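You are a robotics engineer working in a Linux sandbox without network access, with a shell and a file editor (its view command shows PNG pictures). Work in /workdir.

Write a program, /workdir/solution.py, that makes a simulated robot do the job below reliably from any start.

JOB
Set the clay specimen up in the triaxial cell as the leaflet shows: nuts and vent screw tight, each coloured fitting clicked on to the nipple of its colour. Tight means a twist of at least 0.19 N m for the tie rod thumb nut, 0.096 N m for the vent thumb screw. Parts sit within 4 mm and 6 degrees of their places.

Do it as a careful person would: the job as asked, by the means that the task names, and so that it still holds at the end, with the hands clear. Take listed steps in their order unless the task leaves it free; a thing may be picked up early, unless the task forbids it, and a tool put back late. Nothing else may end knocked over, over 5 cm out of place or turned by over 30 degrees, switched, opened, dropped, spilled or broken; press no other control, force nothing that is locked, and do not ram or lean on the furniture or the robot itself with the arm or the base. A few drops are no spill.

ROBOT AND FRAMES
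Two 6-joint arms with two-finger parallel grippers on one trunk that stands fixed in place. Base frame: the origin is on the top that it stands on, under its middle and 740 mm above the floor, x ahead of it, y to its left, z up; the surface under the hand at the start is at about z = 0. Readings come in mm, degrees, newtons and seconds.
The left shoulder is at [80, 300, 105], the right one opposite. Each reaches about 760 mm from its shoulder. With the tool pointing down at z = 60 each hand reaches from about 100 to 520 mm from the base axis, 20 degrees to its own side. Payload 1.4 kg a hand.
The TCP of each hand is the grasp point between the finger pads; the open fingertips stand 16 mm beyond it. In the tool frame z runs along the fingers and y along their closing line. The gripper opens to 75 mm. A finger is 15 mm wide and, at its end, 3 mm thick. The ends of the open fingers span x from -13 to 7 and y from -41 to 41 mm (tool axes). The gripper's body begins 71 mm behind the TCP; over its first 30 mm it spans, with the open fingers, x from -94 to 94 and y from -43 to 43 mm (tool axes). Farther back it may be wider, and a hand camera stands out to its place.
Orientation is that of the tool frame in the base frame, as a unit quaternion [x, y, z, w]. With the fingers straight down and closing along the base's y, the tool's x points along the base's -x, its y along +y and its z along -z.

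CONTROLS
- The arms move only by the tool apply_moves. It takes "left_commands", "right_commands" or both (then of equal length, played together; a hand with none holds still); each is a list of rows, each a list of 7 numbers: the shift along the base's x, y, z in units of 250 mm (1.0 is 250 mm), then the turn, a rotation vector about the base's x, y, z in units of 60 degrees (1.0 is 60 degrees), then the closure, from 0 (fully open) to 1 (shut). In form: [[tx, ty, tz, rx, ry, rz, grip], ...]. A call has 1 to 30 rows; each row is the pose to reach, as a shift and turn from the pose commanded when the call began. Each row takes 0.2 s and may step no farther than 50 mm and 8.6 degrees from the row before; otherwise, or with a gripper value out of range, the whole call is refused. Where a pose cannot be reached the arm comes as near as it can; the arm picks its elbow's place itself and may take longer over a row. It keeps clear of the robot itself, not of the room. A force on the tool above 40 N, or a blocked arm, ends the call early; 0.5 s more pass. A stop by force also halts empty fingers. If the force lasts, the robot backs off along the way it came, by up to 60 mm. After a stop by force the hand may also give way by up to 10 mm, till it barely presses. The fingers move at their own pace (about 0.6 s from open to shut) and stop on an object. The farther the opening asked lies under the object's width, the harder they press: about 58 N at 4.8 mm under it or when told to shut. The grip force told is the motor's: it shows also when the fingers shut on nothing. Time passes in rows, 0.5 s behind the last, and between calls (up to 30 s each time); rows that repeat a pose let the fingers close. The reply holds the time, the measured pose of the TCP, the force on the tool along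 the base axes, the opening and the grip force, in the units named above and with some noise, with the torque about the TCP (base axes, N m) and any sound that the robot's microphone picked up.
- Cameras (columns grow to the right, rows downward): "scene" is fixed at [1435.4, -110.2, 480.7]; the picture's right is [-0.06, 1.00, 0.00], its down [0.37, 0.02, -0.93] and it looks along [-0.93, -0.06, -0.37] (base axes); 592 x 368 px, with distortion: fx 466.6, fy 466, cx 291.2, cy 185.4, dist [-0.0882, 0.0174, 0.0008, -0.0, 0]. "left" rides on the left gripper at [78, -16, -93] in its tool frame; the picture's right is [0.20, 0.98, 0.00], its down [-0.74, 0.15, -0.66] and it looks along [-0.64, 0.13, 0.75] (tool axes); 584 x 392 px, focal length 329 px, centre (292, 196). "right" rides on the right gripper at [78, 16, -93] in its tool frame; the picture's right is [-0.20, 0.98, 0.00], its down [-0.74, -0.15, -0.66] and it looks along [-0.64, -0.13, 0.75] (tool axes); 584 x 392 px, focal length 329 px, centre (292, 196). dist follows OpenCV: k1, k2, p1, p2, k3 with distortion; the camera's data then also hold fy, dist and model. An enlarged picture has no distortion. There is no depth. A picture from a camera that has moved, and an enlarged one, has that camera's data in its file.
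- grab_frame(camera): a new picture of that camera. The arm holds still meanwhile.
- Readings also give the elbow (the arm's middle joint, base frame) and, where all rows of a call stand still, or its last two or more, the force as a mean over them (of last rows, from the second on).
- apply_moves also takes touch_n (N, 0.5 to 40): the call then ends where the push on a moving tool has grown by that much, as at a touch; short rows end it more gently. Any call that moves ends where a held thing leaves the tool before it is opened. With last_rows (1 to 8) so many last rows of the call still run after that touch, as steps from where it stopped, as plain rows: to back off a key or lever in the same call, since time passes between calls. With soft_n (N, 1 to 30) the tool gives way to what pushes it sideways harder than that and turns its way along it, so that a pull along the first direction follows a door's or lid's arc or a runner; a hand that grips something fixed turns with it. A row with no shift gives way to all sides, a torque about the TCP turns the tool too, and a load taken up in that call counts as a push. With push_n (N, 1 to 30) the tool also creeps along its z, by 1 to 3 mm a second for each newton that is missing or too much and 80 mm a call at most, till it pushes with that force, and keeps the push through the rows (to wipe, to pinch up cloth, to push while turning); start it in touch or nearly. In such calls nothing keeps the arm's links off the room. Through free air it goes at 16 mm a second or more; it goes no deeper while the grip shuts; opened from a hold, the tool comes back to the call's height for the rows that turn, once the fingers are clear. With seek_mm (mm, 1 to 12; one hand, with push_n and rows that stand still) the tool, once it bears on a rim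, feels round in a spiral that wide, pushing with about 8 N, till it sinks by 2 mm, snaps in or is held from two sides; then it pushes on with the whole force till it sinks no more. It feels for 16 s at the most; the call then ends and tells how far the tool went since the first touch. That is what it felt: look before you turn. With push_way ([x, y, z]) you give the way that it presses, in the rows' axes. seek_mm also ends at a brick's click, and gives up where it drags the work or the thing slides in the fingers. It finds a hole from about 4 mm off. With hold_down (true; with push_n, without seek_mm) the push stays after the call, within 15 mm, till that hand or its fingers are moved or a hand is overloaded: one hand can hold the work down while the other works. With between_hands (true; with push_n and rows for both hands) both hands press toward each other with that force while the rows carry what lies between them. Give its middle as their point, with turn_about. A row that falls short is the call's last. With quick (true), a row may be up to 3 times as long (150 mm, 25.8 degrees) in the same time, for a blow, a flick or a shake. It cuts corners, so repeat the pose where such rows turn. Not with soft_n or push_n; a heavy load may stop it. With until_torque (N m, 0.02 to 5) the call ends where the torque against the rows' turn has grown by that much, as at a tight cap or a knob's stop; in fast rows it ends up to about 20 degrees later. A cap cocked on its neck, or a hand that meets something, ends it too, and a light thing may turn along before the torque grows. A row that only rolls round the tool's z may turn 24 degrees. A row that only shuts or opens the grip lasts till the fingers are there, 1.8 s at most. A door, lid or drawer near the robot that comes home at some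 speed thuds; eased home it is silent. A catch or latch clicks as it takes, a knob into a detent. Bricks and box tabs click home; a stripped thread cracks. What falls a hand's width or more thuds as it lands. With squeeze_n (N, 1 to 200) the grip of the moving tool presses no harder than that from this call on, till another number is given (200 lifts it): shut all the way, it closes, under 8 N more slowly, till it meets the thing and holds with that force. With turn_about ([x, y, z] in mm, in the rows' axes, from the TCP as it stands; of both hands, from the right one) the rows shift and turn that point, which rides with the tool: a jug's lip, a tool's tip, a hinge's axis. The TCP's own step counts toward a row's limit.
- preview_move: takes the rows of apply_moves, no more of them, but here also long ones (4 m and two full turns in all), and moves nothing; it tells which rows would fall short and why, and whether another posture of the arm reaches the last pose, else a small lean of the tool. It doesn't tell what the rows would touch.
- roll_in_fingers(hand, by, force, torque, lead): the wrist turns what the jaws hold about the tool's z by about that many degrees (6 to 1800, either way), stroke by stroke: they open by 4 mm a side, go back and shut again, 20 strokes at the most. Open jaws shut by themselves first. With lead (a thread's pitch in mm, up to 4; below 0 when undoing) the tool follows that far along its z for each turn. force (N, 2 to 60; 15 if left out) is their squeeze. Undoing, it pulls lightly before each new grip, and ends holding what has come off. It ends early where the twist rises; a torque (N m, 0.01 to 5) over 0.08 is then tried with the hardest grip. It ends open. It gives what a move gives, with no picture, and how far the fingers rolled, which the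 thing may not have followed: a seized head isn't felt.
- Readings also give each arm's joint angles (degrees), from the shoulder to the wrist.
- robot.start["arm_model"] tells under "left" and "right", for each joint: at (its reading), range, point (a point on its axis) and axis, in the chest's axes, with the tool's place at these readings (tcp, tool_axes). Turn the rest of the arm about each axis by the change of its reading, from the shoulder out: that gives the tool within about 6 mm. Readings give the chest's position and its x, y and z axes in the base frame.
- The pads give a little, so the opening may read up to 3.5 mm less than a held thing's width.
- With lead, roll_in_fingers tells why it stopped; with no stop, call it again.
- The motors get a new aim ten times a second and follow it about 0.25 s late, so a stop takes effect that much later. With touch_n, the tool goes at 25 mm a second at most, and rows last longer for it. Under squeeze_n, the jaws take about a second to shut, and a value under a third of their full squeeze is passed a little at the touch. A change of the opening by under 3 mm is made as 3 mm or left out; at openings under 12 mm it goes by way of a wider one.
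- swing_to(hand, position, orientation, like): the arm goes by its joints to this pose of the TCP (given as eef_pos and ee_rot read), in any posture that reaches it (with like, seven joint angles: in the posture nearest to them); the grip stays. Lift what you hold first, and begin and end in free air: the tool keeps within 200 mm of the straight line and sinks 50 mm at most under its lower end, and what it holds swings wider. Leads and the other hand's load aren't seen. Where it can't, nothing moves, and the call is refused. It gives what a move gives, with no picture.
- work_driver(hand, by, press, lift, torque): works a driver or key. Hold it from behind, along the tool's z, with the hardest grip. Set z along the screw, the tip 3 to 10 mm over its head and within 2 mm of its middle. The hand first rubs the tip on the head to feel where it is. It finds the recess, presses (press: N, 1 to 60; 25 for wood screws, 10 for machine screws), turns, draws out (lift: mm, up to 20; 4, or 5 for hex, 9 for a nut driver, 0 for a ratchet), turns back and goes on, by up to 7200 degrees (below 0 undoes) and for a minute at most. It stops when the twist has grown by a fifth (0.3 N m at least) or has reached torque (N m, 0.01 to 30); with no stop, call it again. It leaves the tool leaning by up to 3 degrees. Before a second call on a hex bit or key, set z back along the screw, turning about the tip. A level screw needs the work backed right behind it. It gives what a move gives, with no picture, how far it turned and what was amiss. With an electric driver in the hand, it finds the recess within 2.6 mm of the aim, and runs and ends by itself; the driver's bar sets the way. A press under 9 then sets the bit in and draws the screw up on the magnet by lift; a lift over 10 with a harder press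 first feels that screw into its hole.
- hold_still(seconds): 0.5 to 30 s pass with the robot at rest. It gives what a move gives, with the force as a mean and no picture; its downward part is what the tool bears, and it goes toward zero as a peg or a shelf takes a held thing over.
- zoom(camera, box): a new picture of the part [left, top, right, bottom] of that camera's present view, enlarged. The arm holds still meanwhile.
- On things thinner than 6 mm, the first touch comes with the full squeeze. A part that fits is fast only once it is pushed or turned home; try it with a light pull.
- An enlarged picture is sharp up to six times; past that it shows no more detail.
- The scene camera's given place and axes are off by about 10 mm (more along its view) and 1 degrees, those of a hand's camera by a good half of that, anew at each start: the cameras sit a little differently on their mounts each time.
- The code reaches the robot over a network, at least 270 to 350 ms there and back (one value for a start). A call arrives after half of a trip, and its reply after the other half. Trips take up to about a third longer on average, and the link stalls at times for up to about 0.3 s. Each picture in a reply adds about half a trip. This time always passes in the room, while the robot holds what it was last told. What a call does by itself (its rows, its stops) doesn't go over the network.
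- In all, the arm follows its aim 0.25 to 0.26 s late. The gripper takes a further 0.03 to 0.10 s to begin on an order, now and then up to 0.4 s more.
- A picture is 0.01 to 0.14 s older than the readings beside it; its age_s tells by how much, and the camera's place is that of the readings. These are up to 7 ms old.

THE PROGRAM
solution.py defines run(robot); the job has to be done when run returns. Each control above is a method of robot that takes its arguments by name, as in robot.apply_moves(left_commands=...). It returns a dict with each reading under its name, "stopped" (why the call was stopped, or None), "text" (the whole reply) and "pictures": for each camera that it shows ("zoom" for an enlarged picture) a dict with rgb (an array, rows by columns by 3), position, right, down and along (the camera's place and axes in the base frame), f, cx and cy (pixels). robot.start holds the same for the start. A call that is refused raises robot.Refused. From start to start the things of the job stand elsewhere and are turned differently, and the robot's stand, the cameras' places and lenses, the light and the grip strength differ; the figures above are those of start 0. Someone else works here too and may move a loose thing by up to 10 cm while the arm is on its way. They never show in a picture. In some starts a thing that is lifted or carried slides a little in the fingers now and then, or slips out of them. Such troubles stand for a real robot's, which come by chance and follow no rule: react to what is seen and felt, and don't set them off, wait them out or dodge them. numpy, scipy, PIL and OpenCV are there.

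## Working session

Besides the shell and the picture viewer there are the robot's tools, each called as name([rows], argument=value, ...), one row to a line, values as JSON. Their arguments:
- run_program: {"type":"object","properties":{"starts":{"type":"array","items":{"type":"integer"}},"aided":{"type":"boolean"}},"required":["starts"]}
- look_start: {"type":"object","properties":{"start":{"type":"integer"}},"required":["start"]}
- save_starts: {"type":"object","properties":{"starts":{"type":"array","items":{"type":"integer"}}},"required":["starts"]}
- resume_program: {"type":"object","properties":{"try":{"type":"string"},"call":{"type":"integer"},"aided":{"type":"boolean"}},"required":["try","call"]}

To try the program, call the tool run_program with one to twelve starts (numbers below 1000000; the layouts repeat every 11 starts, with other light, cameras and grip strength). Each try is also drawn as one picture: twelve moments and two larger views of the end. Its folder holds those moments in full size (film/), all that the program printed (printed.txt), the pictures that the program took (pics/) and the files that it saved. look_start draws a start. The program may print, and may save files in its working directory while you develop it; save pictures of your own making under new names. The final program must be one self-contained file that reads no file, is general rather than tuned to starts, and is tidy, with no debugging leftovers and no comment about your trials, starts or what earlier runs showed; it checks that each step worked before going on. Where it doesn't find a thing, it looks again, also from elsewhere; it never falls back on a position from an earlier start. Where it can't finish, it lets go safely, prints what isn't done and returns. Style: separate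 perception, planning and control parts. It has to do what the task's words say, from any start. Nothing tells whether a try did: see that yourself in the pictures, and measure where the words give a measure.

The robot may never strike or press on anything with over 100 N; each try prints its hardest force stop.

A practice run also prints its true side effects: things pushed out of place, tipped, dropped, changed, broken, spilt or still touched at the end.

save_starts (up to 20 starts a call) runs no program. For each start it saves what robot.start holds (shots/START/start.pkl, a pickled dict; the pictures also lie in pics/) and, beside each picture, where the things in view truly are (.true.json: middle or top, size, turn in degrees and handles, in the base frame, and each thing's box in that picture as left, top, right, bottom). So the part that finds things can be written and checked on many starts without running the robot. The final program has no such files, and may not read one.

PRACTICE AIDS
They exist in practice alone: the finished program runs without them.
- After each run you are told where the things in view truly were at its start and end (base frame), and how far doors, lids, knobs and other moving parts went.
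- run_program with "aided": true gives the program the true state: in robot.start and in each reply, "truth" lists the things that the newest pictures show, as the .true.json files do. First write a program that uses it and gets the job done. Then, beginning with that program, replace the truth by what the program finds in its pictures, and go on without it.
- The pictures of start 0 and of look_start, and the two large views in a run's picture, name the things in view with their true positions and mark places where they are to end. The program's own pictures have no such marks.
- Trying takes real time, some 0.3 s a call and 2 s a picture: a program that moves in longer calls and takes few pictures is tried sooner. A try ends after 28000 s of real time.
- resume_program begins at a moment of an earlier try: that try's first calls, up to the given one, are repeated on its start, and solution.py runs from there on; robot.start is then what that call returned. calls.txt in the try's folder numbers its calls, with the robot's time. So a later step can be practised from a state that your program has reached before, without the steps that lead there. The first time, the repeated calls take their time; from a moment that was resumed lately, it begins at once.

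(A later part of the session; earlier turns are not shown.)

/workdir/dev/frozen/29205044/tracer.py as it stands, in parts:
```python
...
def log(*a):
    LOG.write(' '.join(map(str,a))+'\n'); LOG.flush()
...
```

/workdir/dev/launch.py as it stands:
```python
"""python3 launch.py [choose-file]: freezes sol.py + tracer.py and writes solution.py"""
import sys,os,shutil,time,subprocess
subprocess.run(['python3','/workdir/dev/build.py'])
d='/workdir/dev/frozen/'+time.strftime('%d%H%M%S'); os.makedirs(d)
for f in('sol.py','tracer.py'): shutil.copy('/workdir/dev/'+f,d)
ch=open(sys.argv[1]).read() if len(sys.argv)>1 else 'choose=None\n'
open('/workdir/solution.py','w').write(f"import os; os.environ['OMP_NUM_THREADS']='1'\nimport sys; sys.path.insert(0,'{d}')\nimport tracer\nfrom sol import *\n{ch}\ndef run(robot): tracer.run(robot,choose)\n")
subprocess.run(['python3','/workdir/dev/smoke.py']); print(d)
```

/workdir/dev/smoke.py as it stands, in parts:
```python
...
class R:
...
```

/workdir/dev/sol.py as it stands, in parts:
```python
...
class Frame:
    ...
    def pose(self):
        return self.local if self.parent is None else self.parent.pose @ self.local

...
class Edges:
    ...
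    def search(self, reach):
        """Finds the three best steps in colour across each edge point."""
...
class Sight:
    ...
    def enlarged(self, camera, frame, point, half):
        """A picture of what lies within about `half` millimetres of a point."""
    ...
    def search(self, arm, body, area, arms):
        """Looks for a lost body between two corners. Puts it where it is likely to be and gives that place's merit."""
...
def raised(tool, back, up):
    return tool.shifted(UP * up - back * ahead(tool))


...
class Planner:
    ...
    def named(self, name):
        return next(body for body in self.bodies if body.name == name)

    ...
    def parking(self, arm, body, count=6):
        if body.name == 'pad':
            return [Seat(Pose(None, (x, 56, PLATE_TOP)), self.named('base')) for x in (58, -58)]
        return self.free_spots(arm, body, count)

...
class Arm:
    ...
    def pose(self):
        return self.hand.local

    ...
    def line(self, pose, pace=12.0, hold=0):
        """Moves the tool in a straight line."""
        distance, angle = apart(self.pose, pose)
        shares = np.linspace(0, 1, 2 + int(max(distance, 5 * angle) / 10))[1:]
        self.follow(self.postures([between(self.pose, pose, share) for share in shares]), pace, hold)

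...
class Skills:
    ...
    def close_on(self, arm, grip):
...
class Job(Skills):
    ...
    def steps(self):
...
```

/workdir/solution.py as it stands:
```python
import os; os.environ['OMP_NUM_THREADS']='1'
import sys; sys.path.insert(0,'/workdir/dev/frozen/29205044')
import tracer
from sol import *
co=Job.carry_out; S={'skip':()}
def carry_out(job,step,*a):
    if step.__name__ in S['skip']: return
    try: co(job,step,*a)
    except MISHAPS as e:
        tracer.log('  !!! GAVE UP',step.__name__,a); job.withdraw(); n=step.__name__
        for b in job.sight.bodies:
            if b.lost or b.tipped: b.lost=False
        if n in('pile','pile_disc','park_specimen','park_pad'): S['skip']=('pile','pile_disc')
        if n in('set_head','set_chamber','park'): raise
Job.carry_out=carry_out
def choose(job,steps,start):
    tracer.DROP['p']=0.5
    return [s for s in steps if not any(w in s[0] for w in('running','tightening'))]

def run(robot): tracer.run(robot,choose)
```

```bash
cd /workdir; awk '/## set_ram/{f=1} f' logs/072_start1007/log.txt | cut -c1-170 | head -24; echo; awk '/## park_specimen/{f=1} f' logs/072_start1002/log.txt | grep -v 'at l\[35\|  left' | cut -c1-150 | head -75
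```

```text
## set_ram() try0 t1755 c1224 real1914
  at l[349.2 298.  295.2] miss[-1.3 -1.2 -1. ] c1225 w74.9 
  at r[ 88.4  30.  136.5] miss[0.7 0.7 2.8] c1227 w40.2 
  look#129 c1230 True [0.85] 0s hand[ 2.5 -2.4 -0.3][-0.1 -0.2  0. ] ram[-1.8  0.5 -0.1]0
  settle 0.7 -0.0,0.1,-0.7
  shut 21.1 miss[ 0.   0.2 -1.8] F21.5
  close_on ram az90 t45 True
  in_hand#130 c1235  [] 0s grasp[-0.1 -1.8  0.1][-1.2  0.1 -0. ]
  at r[ 388.9 -142.   306.6] miss[-0.4  2.2 -1.2] c1236 w21.1 
  at l[387.4  87.5 235.3] miss[ 0.7  1.2 -1.4] c1238 w74.9 
  place_hand#131 c1240  [0.91] 0s hand[ 2.3  0.9 -0.6][-0.1  0.2 -0. ]
  in_hand#132 c1241  [] 0s grasp[-0.3 -0.2  0. ][-0.  0.  0.]
  look#133 c1248 True [0.96] 1s hand[ 3.2  1.2 -0.4][-0.2  0.   0.2] grasp[1.  0.4 0. ][ 0.5 -1.3  0. ]
  insert 0.1,0.6,-2.5 -0.5,0.4,-0.7 0.1,-0.1,-0.5 1.1,-0.2,0.9 1.1,-0.1,1.9 0.2,0.2,1.4 -0.8,-0.4,-0.4 -0.8,-0.4,-0.2 -0.7,-0.3,-0.5 -0.2,-0.1,0.4 -0.3,-0.3,0.2 -0.0,-0.1
  descend -0.2,0.0,0.2 0.1,-0.0,-0.9 0.0,-0.0,-0.7 0.0,-0.2,-0.8 0.0,-0.1,-0.3 -0.2,-0.4,-0.7 0.1,-0.3,0.3 -0.1,-0.4,-0.4 -0.1,-0.1,-0.7
  press 1.5 miss[-0.7 -0.3 -1.5] F[-0.2  0.6  1.3] tilt44/45 
  press 0 miss[-0.6 -0.1  0.9] F[-0.7 -0.9 -0.7] tilt44/45 
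  released ram at [ 394.9 -141.8  146. ] off[-0.6 -0.1 -0. ] t1826
  look#134 c1276 True [0.82] 1s hand[-0.6 -0.1  0.5][-0.1 -0.2 -0.3] ram[-3.9 -1.5 -0.8]0
  !!! the ram is not on its seat set_ram>install 
  at l[348.6 298.  296.5] miss[-1.5 -0.6  0.1] c1277 w74.9 
## set_ram() try1 t1836 c1277 real1997
  at r[ 243.8 -156.7  169.2] miss[-0.6  0.8  2.1] c1279 w75.0 
  search#135 c1293 0.4 [0.95] 6s ram[ 139.3   32.  -123.2]-77

## park_specimen() try0 t538 c369 real534
  at r[ 548.7 -159.4  108. ] miss[0.4 1.  1.3] c371 w56.1 
  look#32 c374 True [0.78] 1s hand[1.9 1.1 0.7][0.  0.2 0.2] specimen[ 0.8 -0.2  0.2]0
  settle 0.7 -0.1,-1.1,-0.8 -0.0,-1.0,-0.5 -0.3,-0.0,-1.3 0.5,0.4,-0.1
  shut 37.6 miss[ 0.6  0.6 -0.2] F7.1
  close_on specimen az30 t55 True
  in_hand#33 c382  [] 0s grasp[1.1 0.4 0.3][ 0.1 -0.5 -0. ]
  call384 t563 heard: thud
  shut 0.0 miss[ 0.8  0.8 -1. ] F33.1
  DROPPED specimen from [650.5 -53.3  51.5]
  !!! the specimen slipped out of the fingers park_specimen>park>stand>go>travel>follow>play>feel_load 
## park_specimen() try1 t565 c385 real557
  at r[ 482.7 -231.   161.2] miss[ 0.4  0.5 -0.2] c387 w75.0 
  search#34 c401 0.43 [0.9] 7s specimen[-35.9 -55.2  26.9]-21
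  at r[ 552.4 -192.2   85.4] miss[ 0.4 -1.6 -1.5] c403 w75.0 
  search#35 c417 0.38 [0.82] 6s specimen[ 70.8 -22.1  -0.1]0
  at r[ 542.1 -192.6  122.3] miss[ 0.7 -1.8 -1. ] c419 w75.0 
  search#36 c433 0.4 [0.8] 9s specimen[-0.1  0.8 -0. ]-0
  at r[ 541.  -226.5  123.5] miss[ 0.7  1.8 -0. ] c435 w75.0 
  search#37 c449 0.4 [0.84] 6s specimen[ 1.9 -1.1  0.1]180
  search#38 c464 0.4 [0.81] 9s specimen[-72.7  22.5  -0. ]-178
  at r[ 550.8 -192.4   85.1] miss[-0.9 -1.4 -1.5] c466 w75.0 
  search#39 c480 0.4 [0.82] 6s specimen[-1.   0.6 -0.1]-1
  at r[ 267.3 -185.2  158.6] miss[ 0.4 -1.1  1.9] c482 w75.0 
  search#40 c496 0.5 [0.9] 9s specimen[-10.4   3.6  -8. ]-0
  at r[ 634.3 -121.3   68.6] miss[-0.9 -2.3 -2.8] c498 w75.0 
  look#41 c501 False [0.4] 2s hand[ 1.  -0.8  0.8][ 0.2  0.2 -0.1] specimen[-2.5 -0.9 -0.5]9
  close_on specimen az17 t42 False
  HANDY
  at r[ 293.6 -180.3  199. ] miss[0.9 0.2 1.1] c503 w75.0 
  search#42 c517 0.49 [0.94] 6s specimen[ 75.5 -20.6   0.5]-7
  at r[ 625.4 -112.3   68.5] miss[-2.   2.5 -2.7] c519 w65.0 
  look#43 c522 True [0.51] 2s hand[ 1.2 -0.1  0.8][ 0.1 -0.  -0.2] specimen[-2.5  0.1 -0.2]-0
  settle 1.1 0.3,0.6,2.0 -0.4,0.3,-1.0
  shut 37.4 miss[-0.   0.2 -1.8] F5.8
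  close_on specimen az361 t42 True
  in_hand#44 c528  [] 1s grasp[ 4.1 -0.5 -4.1][-0.1  5.3 -1. ]
  at r[ 179.4 -107.4   48.5] miss[-0.3 -0.6  0.4] c532 w37.4 
  in_hand#45 c533  [] 1s grasp[0. 0. 0.][0. 0. 0.]
  settle 0.9 -0.6,0.0,-1.9 0.6,0.4,-0.5
  press 1.5 miss[-1.3 -0.7 -2. ] F[ 0.6  1.4 -1.5] tilt46/46 0.4,1.0,0.7 0.1,-0.6,0.0 0.4,0.7,0.9 0.2,0.4,0.6 0.3,0.6,1.0 0.3,-0.5,0.1
  press 0 miss[-1.8 -1.1 -1.3] F[ 0.1  0.7 -0.8] tilt46/46 
  released specimen at [ 232.8 -101.5   18.9] off[0. 0. 0.] t774
  HANDY
  at r[ 175.4 -111.   119.3] miss[-0.4  0.1 -1.3] c548 w75.0 
  search#46 c562 0.78 [0.84] 5s specimen[-78.9 -10.6   0.1]2
  at r[ 196.3 -106.4   73.8] miss[ 0.7  0.5 -0.1] c564 w55.9 
  look#47 c567 True [0.9] 1s hand[ 2.3 -0.5  0.4][-0.1 -0.1  0.1] specimen[-1.1 -0.1  0.4]-0
  settle 0.5 0.5,0.0,0.3
  shut 37.4 miss[-0.4 -0.5 -1.4] F6.3
  close_on specimen az7 t0 True
  in_hand#48 c572  [] 0s grasp[ 0.5 -0.3 -1.6][ 0.1 -0.8  0.3]
  at r[ 192.3 -103.9   51.6] miss[ 0.1 -0.8 -0.9] c574 w37.4 
  in_hand#49 c575  [] 0s grasp[ 0.  -0.1  0.1][-0.  -0.1 -0. ]
  settle 0.6 0.5,0.1,-0.2
  press 1.5 miss[-0.3 -0.2 -1.1] F[ 0.7  0.8 -0.8] tilt1/1 0.7,0.5,-0.0 0.3,-0.1,0.3 -0.5,-0.2,-0.2 -0.4,0.0,0.3 -0.3,-0.1,-0.2 -0.3,-0.1,-0.0
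  press 0 miss[-0.3 -0.   0.9] F[-0.8  0.2  0.5] tilt1/1 
  released specimen at [ 226.2 -126.6   18.9] off[0. 0. 0.] t838
  HANDY
  at r[ 168.3 -133.2  121.7] miss[-0.6  0.2  1.1] c589 w75.0 
  search#50 c603 0.77 [0.87] 5s specimen[3.9 0.6 0.1]-0
  at r[ 191.3 -100.4   72.3] miss[-0.2 -1.4 -0.6] c605 w55.9 
  look#51 c608 True [0.97] 1s hand[ 3.1 -0.7  0.3][ 0.3  0.2 -0.2] specimen[-0.3 -0.4  0.4]-0
  settle 0.5 0.8,0.0,-0.3 0.8,-0.0,-0.2 0.2,0.2,-0.5
  shut 37.6 miss[-0.7 -0.1 -1. ] F6.8
  close_on specimen az145 t-31.517791791112558 True
  in_hand#52 c615  [] 0s grasp[ 0.2 -0.2 -0.2][-0.1 -0.1 -0. ]
  !!! there is no free way for the right arm park_specimen>park>stand>go>travel 
  at r[204.3 201.   71.4] miss[ 1.2 -0.2 -0.6] c617 w37.6 
  in_hand#53 c618  [] 0s grasp[ 0.5  0.2 -0. ][ 0.1 -0.1 -0. ]
  settle 1.3 .6 0.5,-0.2,-1.4 0.3,-0.1,-1.3 -0.0,-0.0,-1.3 -0.0,-0.0,-1.3
  press 1.5 miss[-0.4  0.3  1.1] F[ 0.1  0.3 -0.3] tilt58/58 -0.2,0.7,0.9 -0.2,0.0,0.7 -0.6,-1.3,-0.7 -0.4,0.5,1.1 -0.4,0.4,1.8 -0.4,0.1,1.5
  press 0 miss[-0.4  0.3  0.8] F[ 0.  -1.1  0.3] tilt58/58 
  released specimen at [209.6 205.3   0. ] off[-0.4  0.3  0. ] t910
  PUT BACK
```

```bash
cd /workdir; python3 - <<'E'
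import re,glob,collections
C=collections.defaultdict(list); per=collections.defaultdict(list)
for f in sorted(glob.glob('logs/06[3458]_start*/log.txt')):
    cur=None
    for l in open(f):
        m=re.match(r'  close_on (.+?) az.* True',l)
        if m: cur=[m[1],0.0,False,f[5:17]]; C[m[1]].append(cur)
        elif cur and ('in_hand#' in l or 'look#' in l) and 'grasp[' in l:
            z=float(re.search(r'grasp\[([^\]]*)\]',l)[1].split()[2]); cur[1]+=z
        elif cur and 'slipped out' in l: cur[2]=True; cur=None
        elif 'released' in l: cur=None
for n,v in C.items():
    print(n,len(v),'out',sum(x[2] for x in v),'slid',sorted(round(x[1]) for x in v if x[1]<-2.5 and not x[2]))
    for x in v:
        if x[2] or x[1]<-3.5: per[x[3]].append(n+('!' if x[2] else str(round(x[1]))))
for k in sorted(per): print(k,*per[k])
E
```

```text
red 44 out 0 slid []
blue 43 out 0 slid [-16, -11, -9]
yellow 41 out 0 slid []
chamber 78 out 2 slid []
specimen 78 out 7 slid [-6, -6, -5, -3]
pad 75 out 0 slid []
rest 74 out 0 slid []
disc 77 out 0 slid []
head 40 out 2 slid []
washer 106 out 0 slid [-10, -8, -5, -4, -3]
nut 100 out 3 slid [-4, -3]
vent screw 31 out 0 slid []
ram 28 out 0 slid [-3]
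063_start333 blue-16
063_start335 washer-10
063_start338 specimen-6
064_start341 nut!
064_start347 washer-8
064_start348 specimen!
064_start349 washer-4
064_start351 specimen!
065_start352 head! nut!
065_start354 specimen!
065_start357 specimen-5
065_start360 chamber!
065_start362 specimen!
068_start374 specimen! specimen! specimen-6
068_start376 blue-11
068_start377 blue-9
068_start379 nut!
068_start380 washer-5
068_start382 chamber! specimen! head! nut-4
```

```bash
cd /workdir; ls v | head -40
```

```text
a.png
all1.png
all2.png
b.png
h.png
m.png
m1.png
m2.png
mos11.png
mos12.png
mos13.png
mos14.png
mos15.png
mos16.png
mos17.png
mos18.png
mos19.png
mos20.png
mos21.png
o11.png
o12.png
o13.png
o14.png
o15.png
o16.png
o17.png
o18.png
o19.png
o20.png
o21.png
top.png
```

```bash
cd /workdir; cat > dev/ch5.py <<'E'
def squeeze_test(job):
    arm,body=job.right,job.plan.named('specimen')
    lf=job.plan.named('leaflet'); p=job.sight.enlarged('scene',job.sight.camera,lf.pose((0,-20,133)),190)
    cv2.imwrite('/workdir/v/leaf.png',cv2.resize(p['rgb'][:,:,::-1],None,fx=2,fy=2,interpolation=cv2.INTER_CUBIC))
    _,grip,_=job.plan.grip(arm,body,job.plan.parking(arm,body)); job.close_on(arm,grip); arm.load=None
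    for f in (6,10,6,15,6,25,6,200,6):
        arm.grip(50); arm.grip(0,f,hold=14); tracer.log('SQ',f,arm.opening,tracer.R.last['right_gripper_force'])
    arm.grip(56); arm.line(raised(arm.pose,0,60))
def choose(job,steps,start):
    return steps[:2]+[('x',lambda:squeeze_test(job))]
E
python3 dev/launch.py dev/ch5.py
```

```text
smoke ok
/workdir/dev/frozen/29224102
```

run_program(starts=[4])

```text
start 4: the program ran to its end; ended at 165 s after 69 calls; force stops 0; side effects: none; picture: runs/073_start4/film.png
truly, at the start (base frame, mm): triaxial cell base middle [431.0, -95.0, 99.0], turned 152.0 degrees; porous disc middle [746.0, -243.0, 20.0], turned 140.0 degrees; porous disc middle [692.0, -198.0, 20.0], turned 140.0 degrees; triaxial specimen middle [602.0, -16.0, 38.0], turned 128.0 degrees; loading pad middle [639.0, -153.0, 24.0], turned 140.0 degrees; cell chamber middle [578.0, -234.0, 71.0], turned 144.0 degrees; cell head middle [640.0, -374.0, 18.0], turned 136.0 degrees; tie rod washer middle [296.0, 60.0, 19.0], turned 162.0 degrees; loading ram middle [101.0, 49.0, 53.0], turned 162.0 degrees; tie rod thumb nut middle [274.0, -7.0, 16.0], turned 162.0 degrees; tie rod thumb nut middle [217.0, 11.0, 16.0], turned 162.0 degrees; tie rod thumb nut middle [160.0, 30.0, 16.0], turned 162.0 degrees; vent thumb screw middle [123.0, 116.0, 35.0], turned 162.0 degrees; cell line coupler middle [336.0, 165.0, 17.0], turned 133.0 degrees; back line coupler middle [461.0, 92.0, 17.0], turned 145.0 degrees; pore pressure sensor middle [421.0, 190.0, 25.0], turned 106.0 degrees
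truly, at the end (base frame, mm): triaxial cell base middle [431.0, -95.0, 99.0], turned 152.0 degrees; porous disc middle [746.0, -243.0, 20.0], turned 140.0 degrees; porous disc middle [692.0, -198.0, 20.0], turned 140.0 degrees; triaxial specimen middle [602.0, -17.0, 38.0], turned 128.0 degrees; loading pad middle [639.0, -153.0, 24.0], turned 140.0 degrees; cell chamber middle [578.0, -234.0, 71.0], turned 144.0 degrees; cell head middle [640.0, -374.0, 18.0], turned 136.0 degrees; tie rod washer middle [296.0, 60.0, 19.0], turned 162.0 degrees; loading ram middle [101.0, 49.0, 53.0], turned 162.0 degrees; tie rod thumb nut middle [274.0, -7.0, 16.0], turned 162.0 degrees; tie rod thumb nut middle [217.0, 11.0, 16.0], turned 162.0 degrees; tie rod thumb nut middle [160.0, 30.0, 16.0], turned 162.0 degrees; vent thumb screw middle [123.0, 116.0, 35.0], turned 162.0 degrees; cell line coupler middle [336.0, 165.0, 17.0], turned 133.0 degrees; back line coupler middle [461.0, 92.0, 17.0], turned 145.0 degrees; pore pressure sensor middle [421.0, 190.0, 25.0], turned 106.0 degrees
```

```bash
cd /workdir; grep -A30 '<lambda>' logs/073_start4/log.txt | grep 'SQ\|call\|!!!'
```

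```text
SQ 6 37.7 6.0
SQ 10 37.7 10.5
SQ 6 37.7 6.2
SQ 15 37.7 12.8
SQ 6 37.7 5.5
SQ 25 37.7 25.7
SQ 6 37.7 6.6
SQ 200 37.4 53.1
SQ 6 37.7 5.6
```

View /workdir/v/leaf.png

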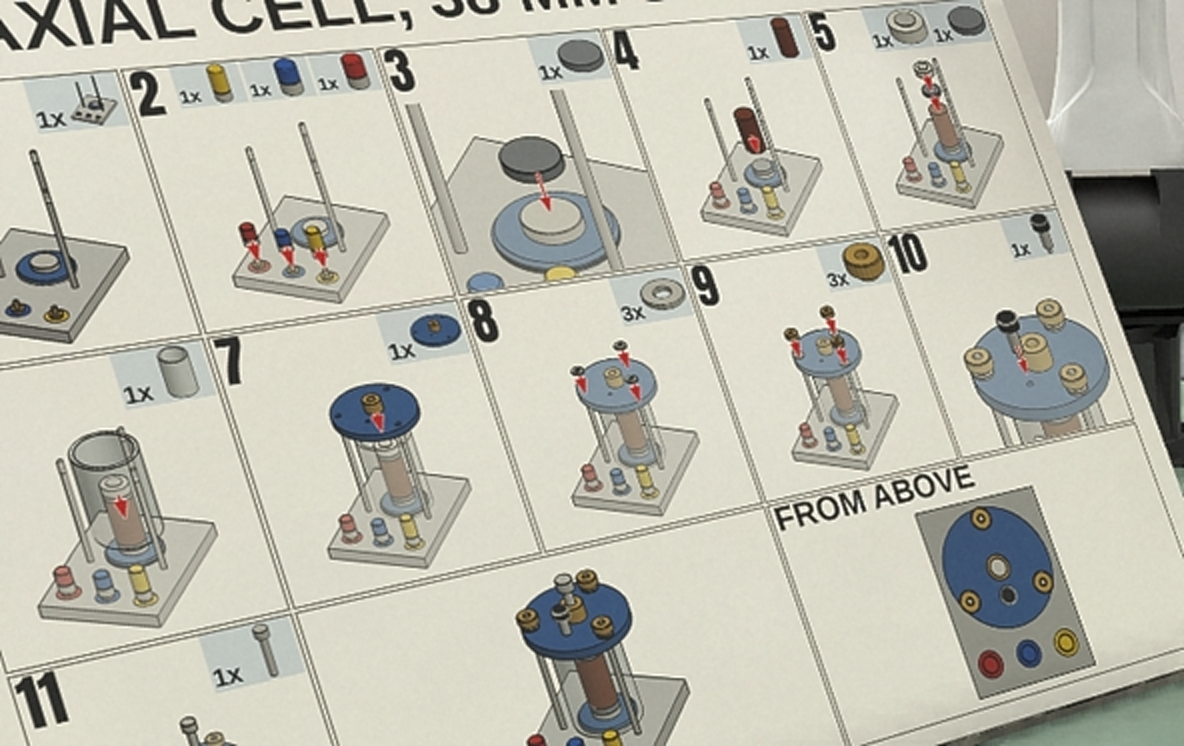

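```bash
cd /workdir; awk '/PUT BACK/{f=1} /## set_chamber/{f=0} f' logs/072_start1002/log.txt | grep -v '  left\|settle\|press' | cut -c1-150 | head -44; grep -n -B3 -A3 'search#' logs/072_start1002/log.txt | grep -c .; grep -h 'specimen' logs/068_start374/log.txt | cut -c1-140 | head -30
```

```text
  PUT BACK
## park_specimen() try2 t912 c634 real959
  at r[209.1 180.9 106.7] miss[-0.6 -0.5 -0. ] c637 w55.6 
  look#54 c640 True [0.89] 0s hand[ 2.6 -1.4 -0.1][-0.1 -0.1 -0.2] specimen[ 1.2 -0.4  0.7]-0
  shut 37.8 miss[ 0.5  1.1 -0. ] F7.5
  close_on specimen az90 t55 True
  in_hand#55 c646  [] 0s grasp[0.1 0.2 0.7][ 0.1 -0.   0. ]
  at r[208.3 197.1  84.7] miss[-1.8 -0.2 -2.6] c647 w37.8 
  in_hand#56 c648  [] 0s grasp[-0.  0. -0.][ 0.  0. -0.]
  released specimen at [210.3 205.9   0. ] off[0.3 0.9 0. ] t950
## park_pad() try0 t952 c662 real994
  at r[ 650.7 -128.7   70.2] miss[ 0.2 -0.2  1.3] c664 w55.8 
  look#57 c667 False [0.11] 2s hand[0. 0. 0.][0. 0. 0.] pad[0. 0. 0.]0
  close_on pad az18 t48 False
  at r[ 541.9 -232.7  123.7] miss[ 1.2  1.1 -0.5] c669 w74.8 
  search#58 c683 0.2 [0.93] 9s pad[-0.  0.  0.]0
  at r[ 500.5 -293.6  159.6] miss[ 0.   1.6 -1.6] c685 w74.8 
  search#59 c699 0.21 [0.95] 10s pad[-0.  0.  0.]0
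  search#60 c714 0.21 [0.95] 10s pad[-0.  0.  0.]0
  at r[ 269.7 -185.   157.8] miss[ 1.9 -0.4  1.1] c716 w74.8 
  search#61 c730 0.42 [0.94] 10s pad[-208.3 -252.9    2.9]-74
  search#62 c745 0.34 [0.95] 6s pad[ 15.3 -36.9 -18.9]-70
  at r[213.8 -18.1 117.2] miss[ 0.6 -2.4 -1. ] c747 w74.8 
  search#63 c761 0.45 [0.78] 9s pad[-287.6   93.    18.9]95
  search#64 c776 0.49 [0.77] 5s pad[-10.5  -0.8  -0. ]-1
  at r[ 349.3 -297.9  294. ] miss[ 0.3  0.7 -1.5] c778 w74.8 
  at l[339.  374.  296.9] miss[-1.1 -1.1  1.9] c779 w63.8 
  !!! there is no free way for the left arm park_pad>park>fetch>make_handy>pick>pick>close_on>go>travel 
## park_pad() try1 t1102 c779 real1204
  at l[339.1 373.7 296.8] miss[-1.  -1.4  1.8] c781 w63.8 
  !!! there is no free way for the left arm park_pad>park>fetch>make_handy>pick>pick>close_on>go>travel 
## park_pad() try2 t1106 c781 real1210
  at l[339.1 373.8 296.7] miss[-1.  -1.3  1.7] c783 w63.8 
  !!! there is no free way for the left arm park_pad>park>fetch>make_handy>pick>pick>close_on>go>travel 
## park_pad() try3 t1111 c783 real1216
  at l[339.1 373.8 296.6] miss[-1.  -1.3  1.6] c785 w63.8 
  !!! there is no free way for the left arm park_pad>park>fetch>make_handy>pick>pick>close_on>go>travel 
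## park_pad() try4 t1115 c785 real1220
  at l[339.1 373.8 296.6] miss[-1.  -1.3  1.6] c787 w63.8 
  !!! there is no free way for the left arm park_pad>park>fetch>make_handy>pick>pick>close_on>go>travel 
## park_pad() try5 t1119 c787 real1224
  at l[339.2 373.8 296.6] miss[-0.9 -1.3  1.6] c789 w63.8 
  !!! there is no free way for the left arm park_pad>park>fetch>make_handy>pick>pick>close_on>go>travel 
  !!! GAVE UP park_pad ()
456
  survey#1 c12  [] 19s doubtful [] head specimen base yellow red blue chamber
## park_specimen() try0 t337 c210 real359
  look#17 c215 True [0.97] 1s hand[-0.8  0.1  0.2][-0.  -0.   0.2] specimen[ 0.4 -0.1  0. ]-0
  close_on specimen az12 t55 True
  !!! the specimen slipped out of the fingers park_specimen>park>fetch>pick>line>follow>play>pause>feel_load 
## park_specimen() try1 t362 c224 real375
  search#18 c241 0.86 [0.94] 7s specimen[-8.7 -3.3  0. ]0
  look#19 c246 True [0.94] 1s hand[-0.8 -1.9  0.3][ 0.2 -0.1 -0.1] specimen[-0.1  0.1  0.1]-0
  close_on specimen az12 t55 True
  released specimen at [270.8 146.3   0. ] off[0.8 1.3 0. ] t425
## pile('specimen', 46.0) try0 t581 c372 real583
  look#33 c377 True [0.85] 1s hand[-0.6  0.6 -1.1][-0.9 -0.3  1.4] specimen[-2.1 -2.  -0.8]0
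  close_on specimen az66 t47 True
  !!! the specimen slipped out of the fingers pile>install>put_on_pile>stack>go>travel>follow>play>pause>feel_load 
## pile('specimen', 46.0) try1 t605 c384 real598
  search#35 c401 0.8 [0.72] 5s specimen[-71.8 -54.2  26.8]22
  look#36 c406 True [0.93] 1s hand[ 2.9 -0.7  0.3][ 0.3  0.7 -0.2] specimen[ 4.1 -1.5  0.3]10
  close_on specimen az23 t15 True
  released specimen at [ 301.1 -229.4   18.9] off[0. 0. 0.] t668
  search#39 c442 0.8 [0.98] 6s specimen[-33.4  66.8  -0.1]2
  look#40 c447 True [0.97] 1s hand[-0.6 -0.9 -0.3][-0.3 -0.   0.4] specimen[-0.3 -0.   0.1]-0
  close_on specimen az-64 t0 True
  released specimen at [ 301.1 -229.4   18.9] off[0. 0. 0.] t734
  search#43 c482 0.79 [0.95] 6s specimen[-33.5  68.4  -0.1]-0
  look#44 c487 True [0.99] 1s hand[-0.5 -0.7 -0.2][-0.5  0.5 -0.2] specimen[-0.4 -0.3  0.1]-0
  close_on specimen az-65 t0 True
  released specimen at [ 292.5 -292.3   18.9] off[0. 0. 0.] t802
  search#47 c522 0.65 [0.85] 6s specimen[ 1.  -0.   0.2]-0
  look#48 c527 True [0.97] 1s hand[ 1.5 -1.   0. ][ 0.7 -0.5  0.5] specimen[ 0.9 -0.4  0.1]-180
  close_on specimen az101 t-33.94007555569591 True
```

```bash
cd /workdir; cat dev/pv.py; cat dev/u1.py; python3 dev/pv.py 72 1002 34 35 2>&1 | tail -1
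```

```text
"""pv.py run start N... : raw pictures of logged looks, small sheet"""
import sys; sys.path.insert(0,'/workdir/dev')
from rp import *
run,start=map(int,sys.argv[1:3]); ims=[]
for N in map(int,sys.argv[3:]):
    J,name,a,k=load(run,start,N); R=J.sight.robot
    for _ in range(min(len(R.q),3)):
        for c,p in R.zoom()['pictures'].items():
            im=cv2.resize(p['rgb'][:,:,::-1],(480,316),interpolation=cv2.INTER_AREA); cv2.putText(im,f'{N} {name}',(3,14),0,.5,(0,0,255),1); ims.append(im)
sheet('a',ims,3)
import sys; sys.path.insert(0,'/workdir/dev')
from rp import *
run,start,N=map(int,sys.argv[1:4])
J,name,a,k=load(run,start,N)
V=[]
pn=Sight.panorama
def pano(s,a):
    v=pn(s,a); V.append(v); return v
Sight.panorama=pano
rn=Search.run
def r(s,*a,**k):
    m=rn(s,*a,**k); print(s.body.name,round(m,2),s.body.pose.pos.round(),round(s.body.pose.yaw/DEG)); return m
Search.run=r
J.sight.bodies.clear(); J.sight.survey(J.plan.arms); d=[b for b in J.sight.bodies if b.lost]; print([b.name for b in d],V[0].table)
im=draw(V[0],J.sight.bodies,J.sight.bodies)
cv2.imwrite('v/a.png',im if im.shape[1]<1500 else cv2.resize(im,None,fx=1500/im.shape[1],fy=1500/im.shape[1]))
```

```bash
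cd /workdir; wc -l src/*.py; ls dev; head -c 600 solution.py
```

```text
   340 src/a_geometry.py
   180 src/b_parts.py
   447 src/d_fit.py
   261 src/d_sight.py
    89 src/e_kin.py
   134 src/f_hand.py
   192 src/g_plan.py
   441 src/g_tasks.py
   235 src/h_arm.py
   382 src/i_skills.py
   383 src/j_job.py
  3084 total
__pycache__
blk.py
build.py
cal1.py
cal10.pkl
cal2.py
cal21.pkl
cal3.py
cal4.py
cal5.py
ch1.py
ch2.py
ch3.py
ch4.py
ch5.py
col.py
d1.py
d2.py
d3.py
dims.pkl
dims.py
dims2.py
dr.py
dry.py
dry2.py
dry3.py
e1.py
ed.py
exp.py
f1.py
far22.pkl
feas.py
fing0.py
fing1.py
fing2.py
frozen
gen_poses.py
gripviews.pkl
gv.py
h1.py
h2.py
h3.py
kin0.py
known10.pkl
known21.pkl
lag2.py
lag3.py
lag4.py
lagplot.py
launch.py
lg.sh
lib.py
m1.py
m2.py
models.pkl
mont.py
old
p1.py
p2.py
poses.pkl
pv.py
q1.py
q10.py
q2.py
q3.py
q4.py
q5.py
q6.py
q7.py
q8.py
q9.py
reach.py
rp.py
s1.py
s2.py
s3.py
s4.py
s5.py
s6.py
s7.py
s8.py
show.py
slides.py
smoke.py
sol.py
sv.py
sv2.py
sw11.pkl
sw12.pkl
sw13.pkl
sw14.pkl
sw15.pkl
sw16.pkl
sw17.pkl
sw18.pkl
sw19.pkl
sw20.pkl
sw21.pkl
t1.py
t2.py
t3.py
t4.py
t5.py
t6.py
t_model.py
t_model2.py
tools.py
top.py
topv.py
tr.pkl
tracer.py
u1.py
world10.py
import os; os.environ['OMP_NUM_THREADS']='1'
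import sys; sys.path.insert(0,'/workdir/dev/frozen/29224102')
import tracer
from sol import *
def squeeze_test(job):
    arm,body=job.right,job.plan.named('specimen')
    lf=job.plan.named('leaflet'); p=job.sight.enlarged('scene',job.sight.camera,lf.pose((0,-20,133)),190)
    cv2.imwrite('/workdir/v/leaf.png',cv2.resize(p['rgb'][:,:,::-1],None,fx=2,fy=2,interpolation=cv2.INTER_CUBIC))
    _,grip,_=job.plan.grip(arm,body,job.plan.parking(arm,body)); job.close_on(arm,grip); arm.load=None
    for f in (6,10,6,15,6,25,6,200,6):
        arm.grip(50); arm
```

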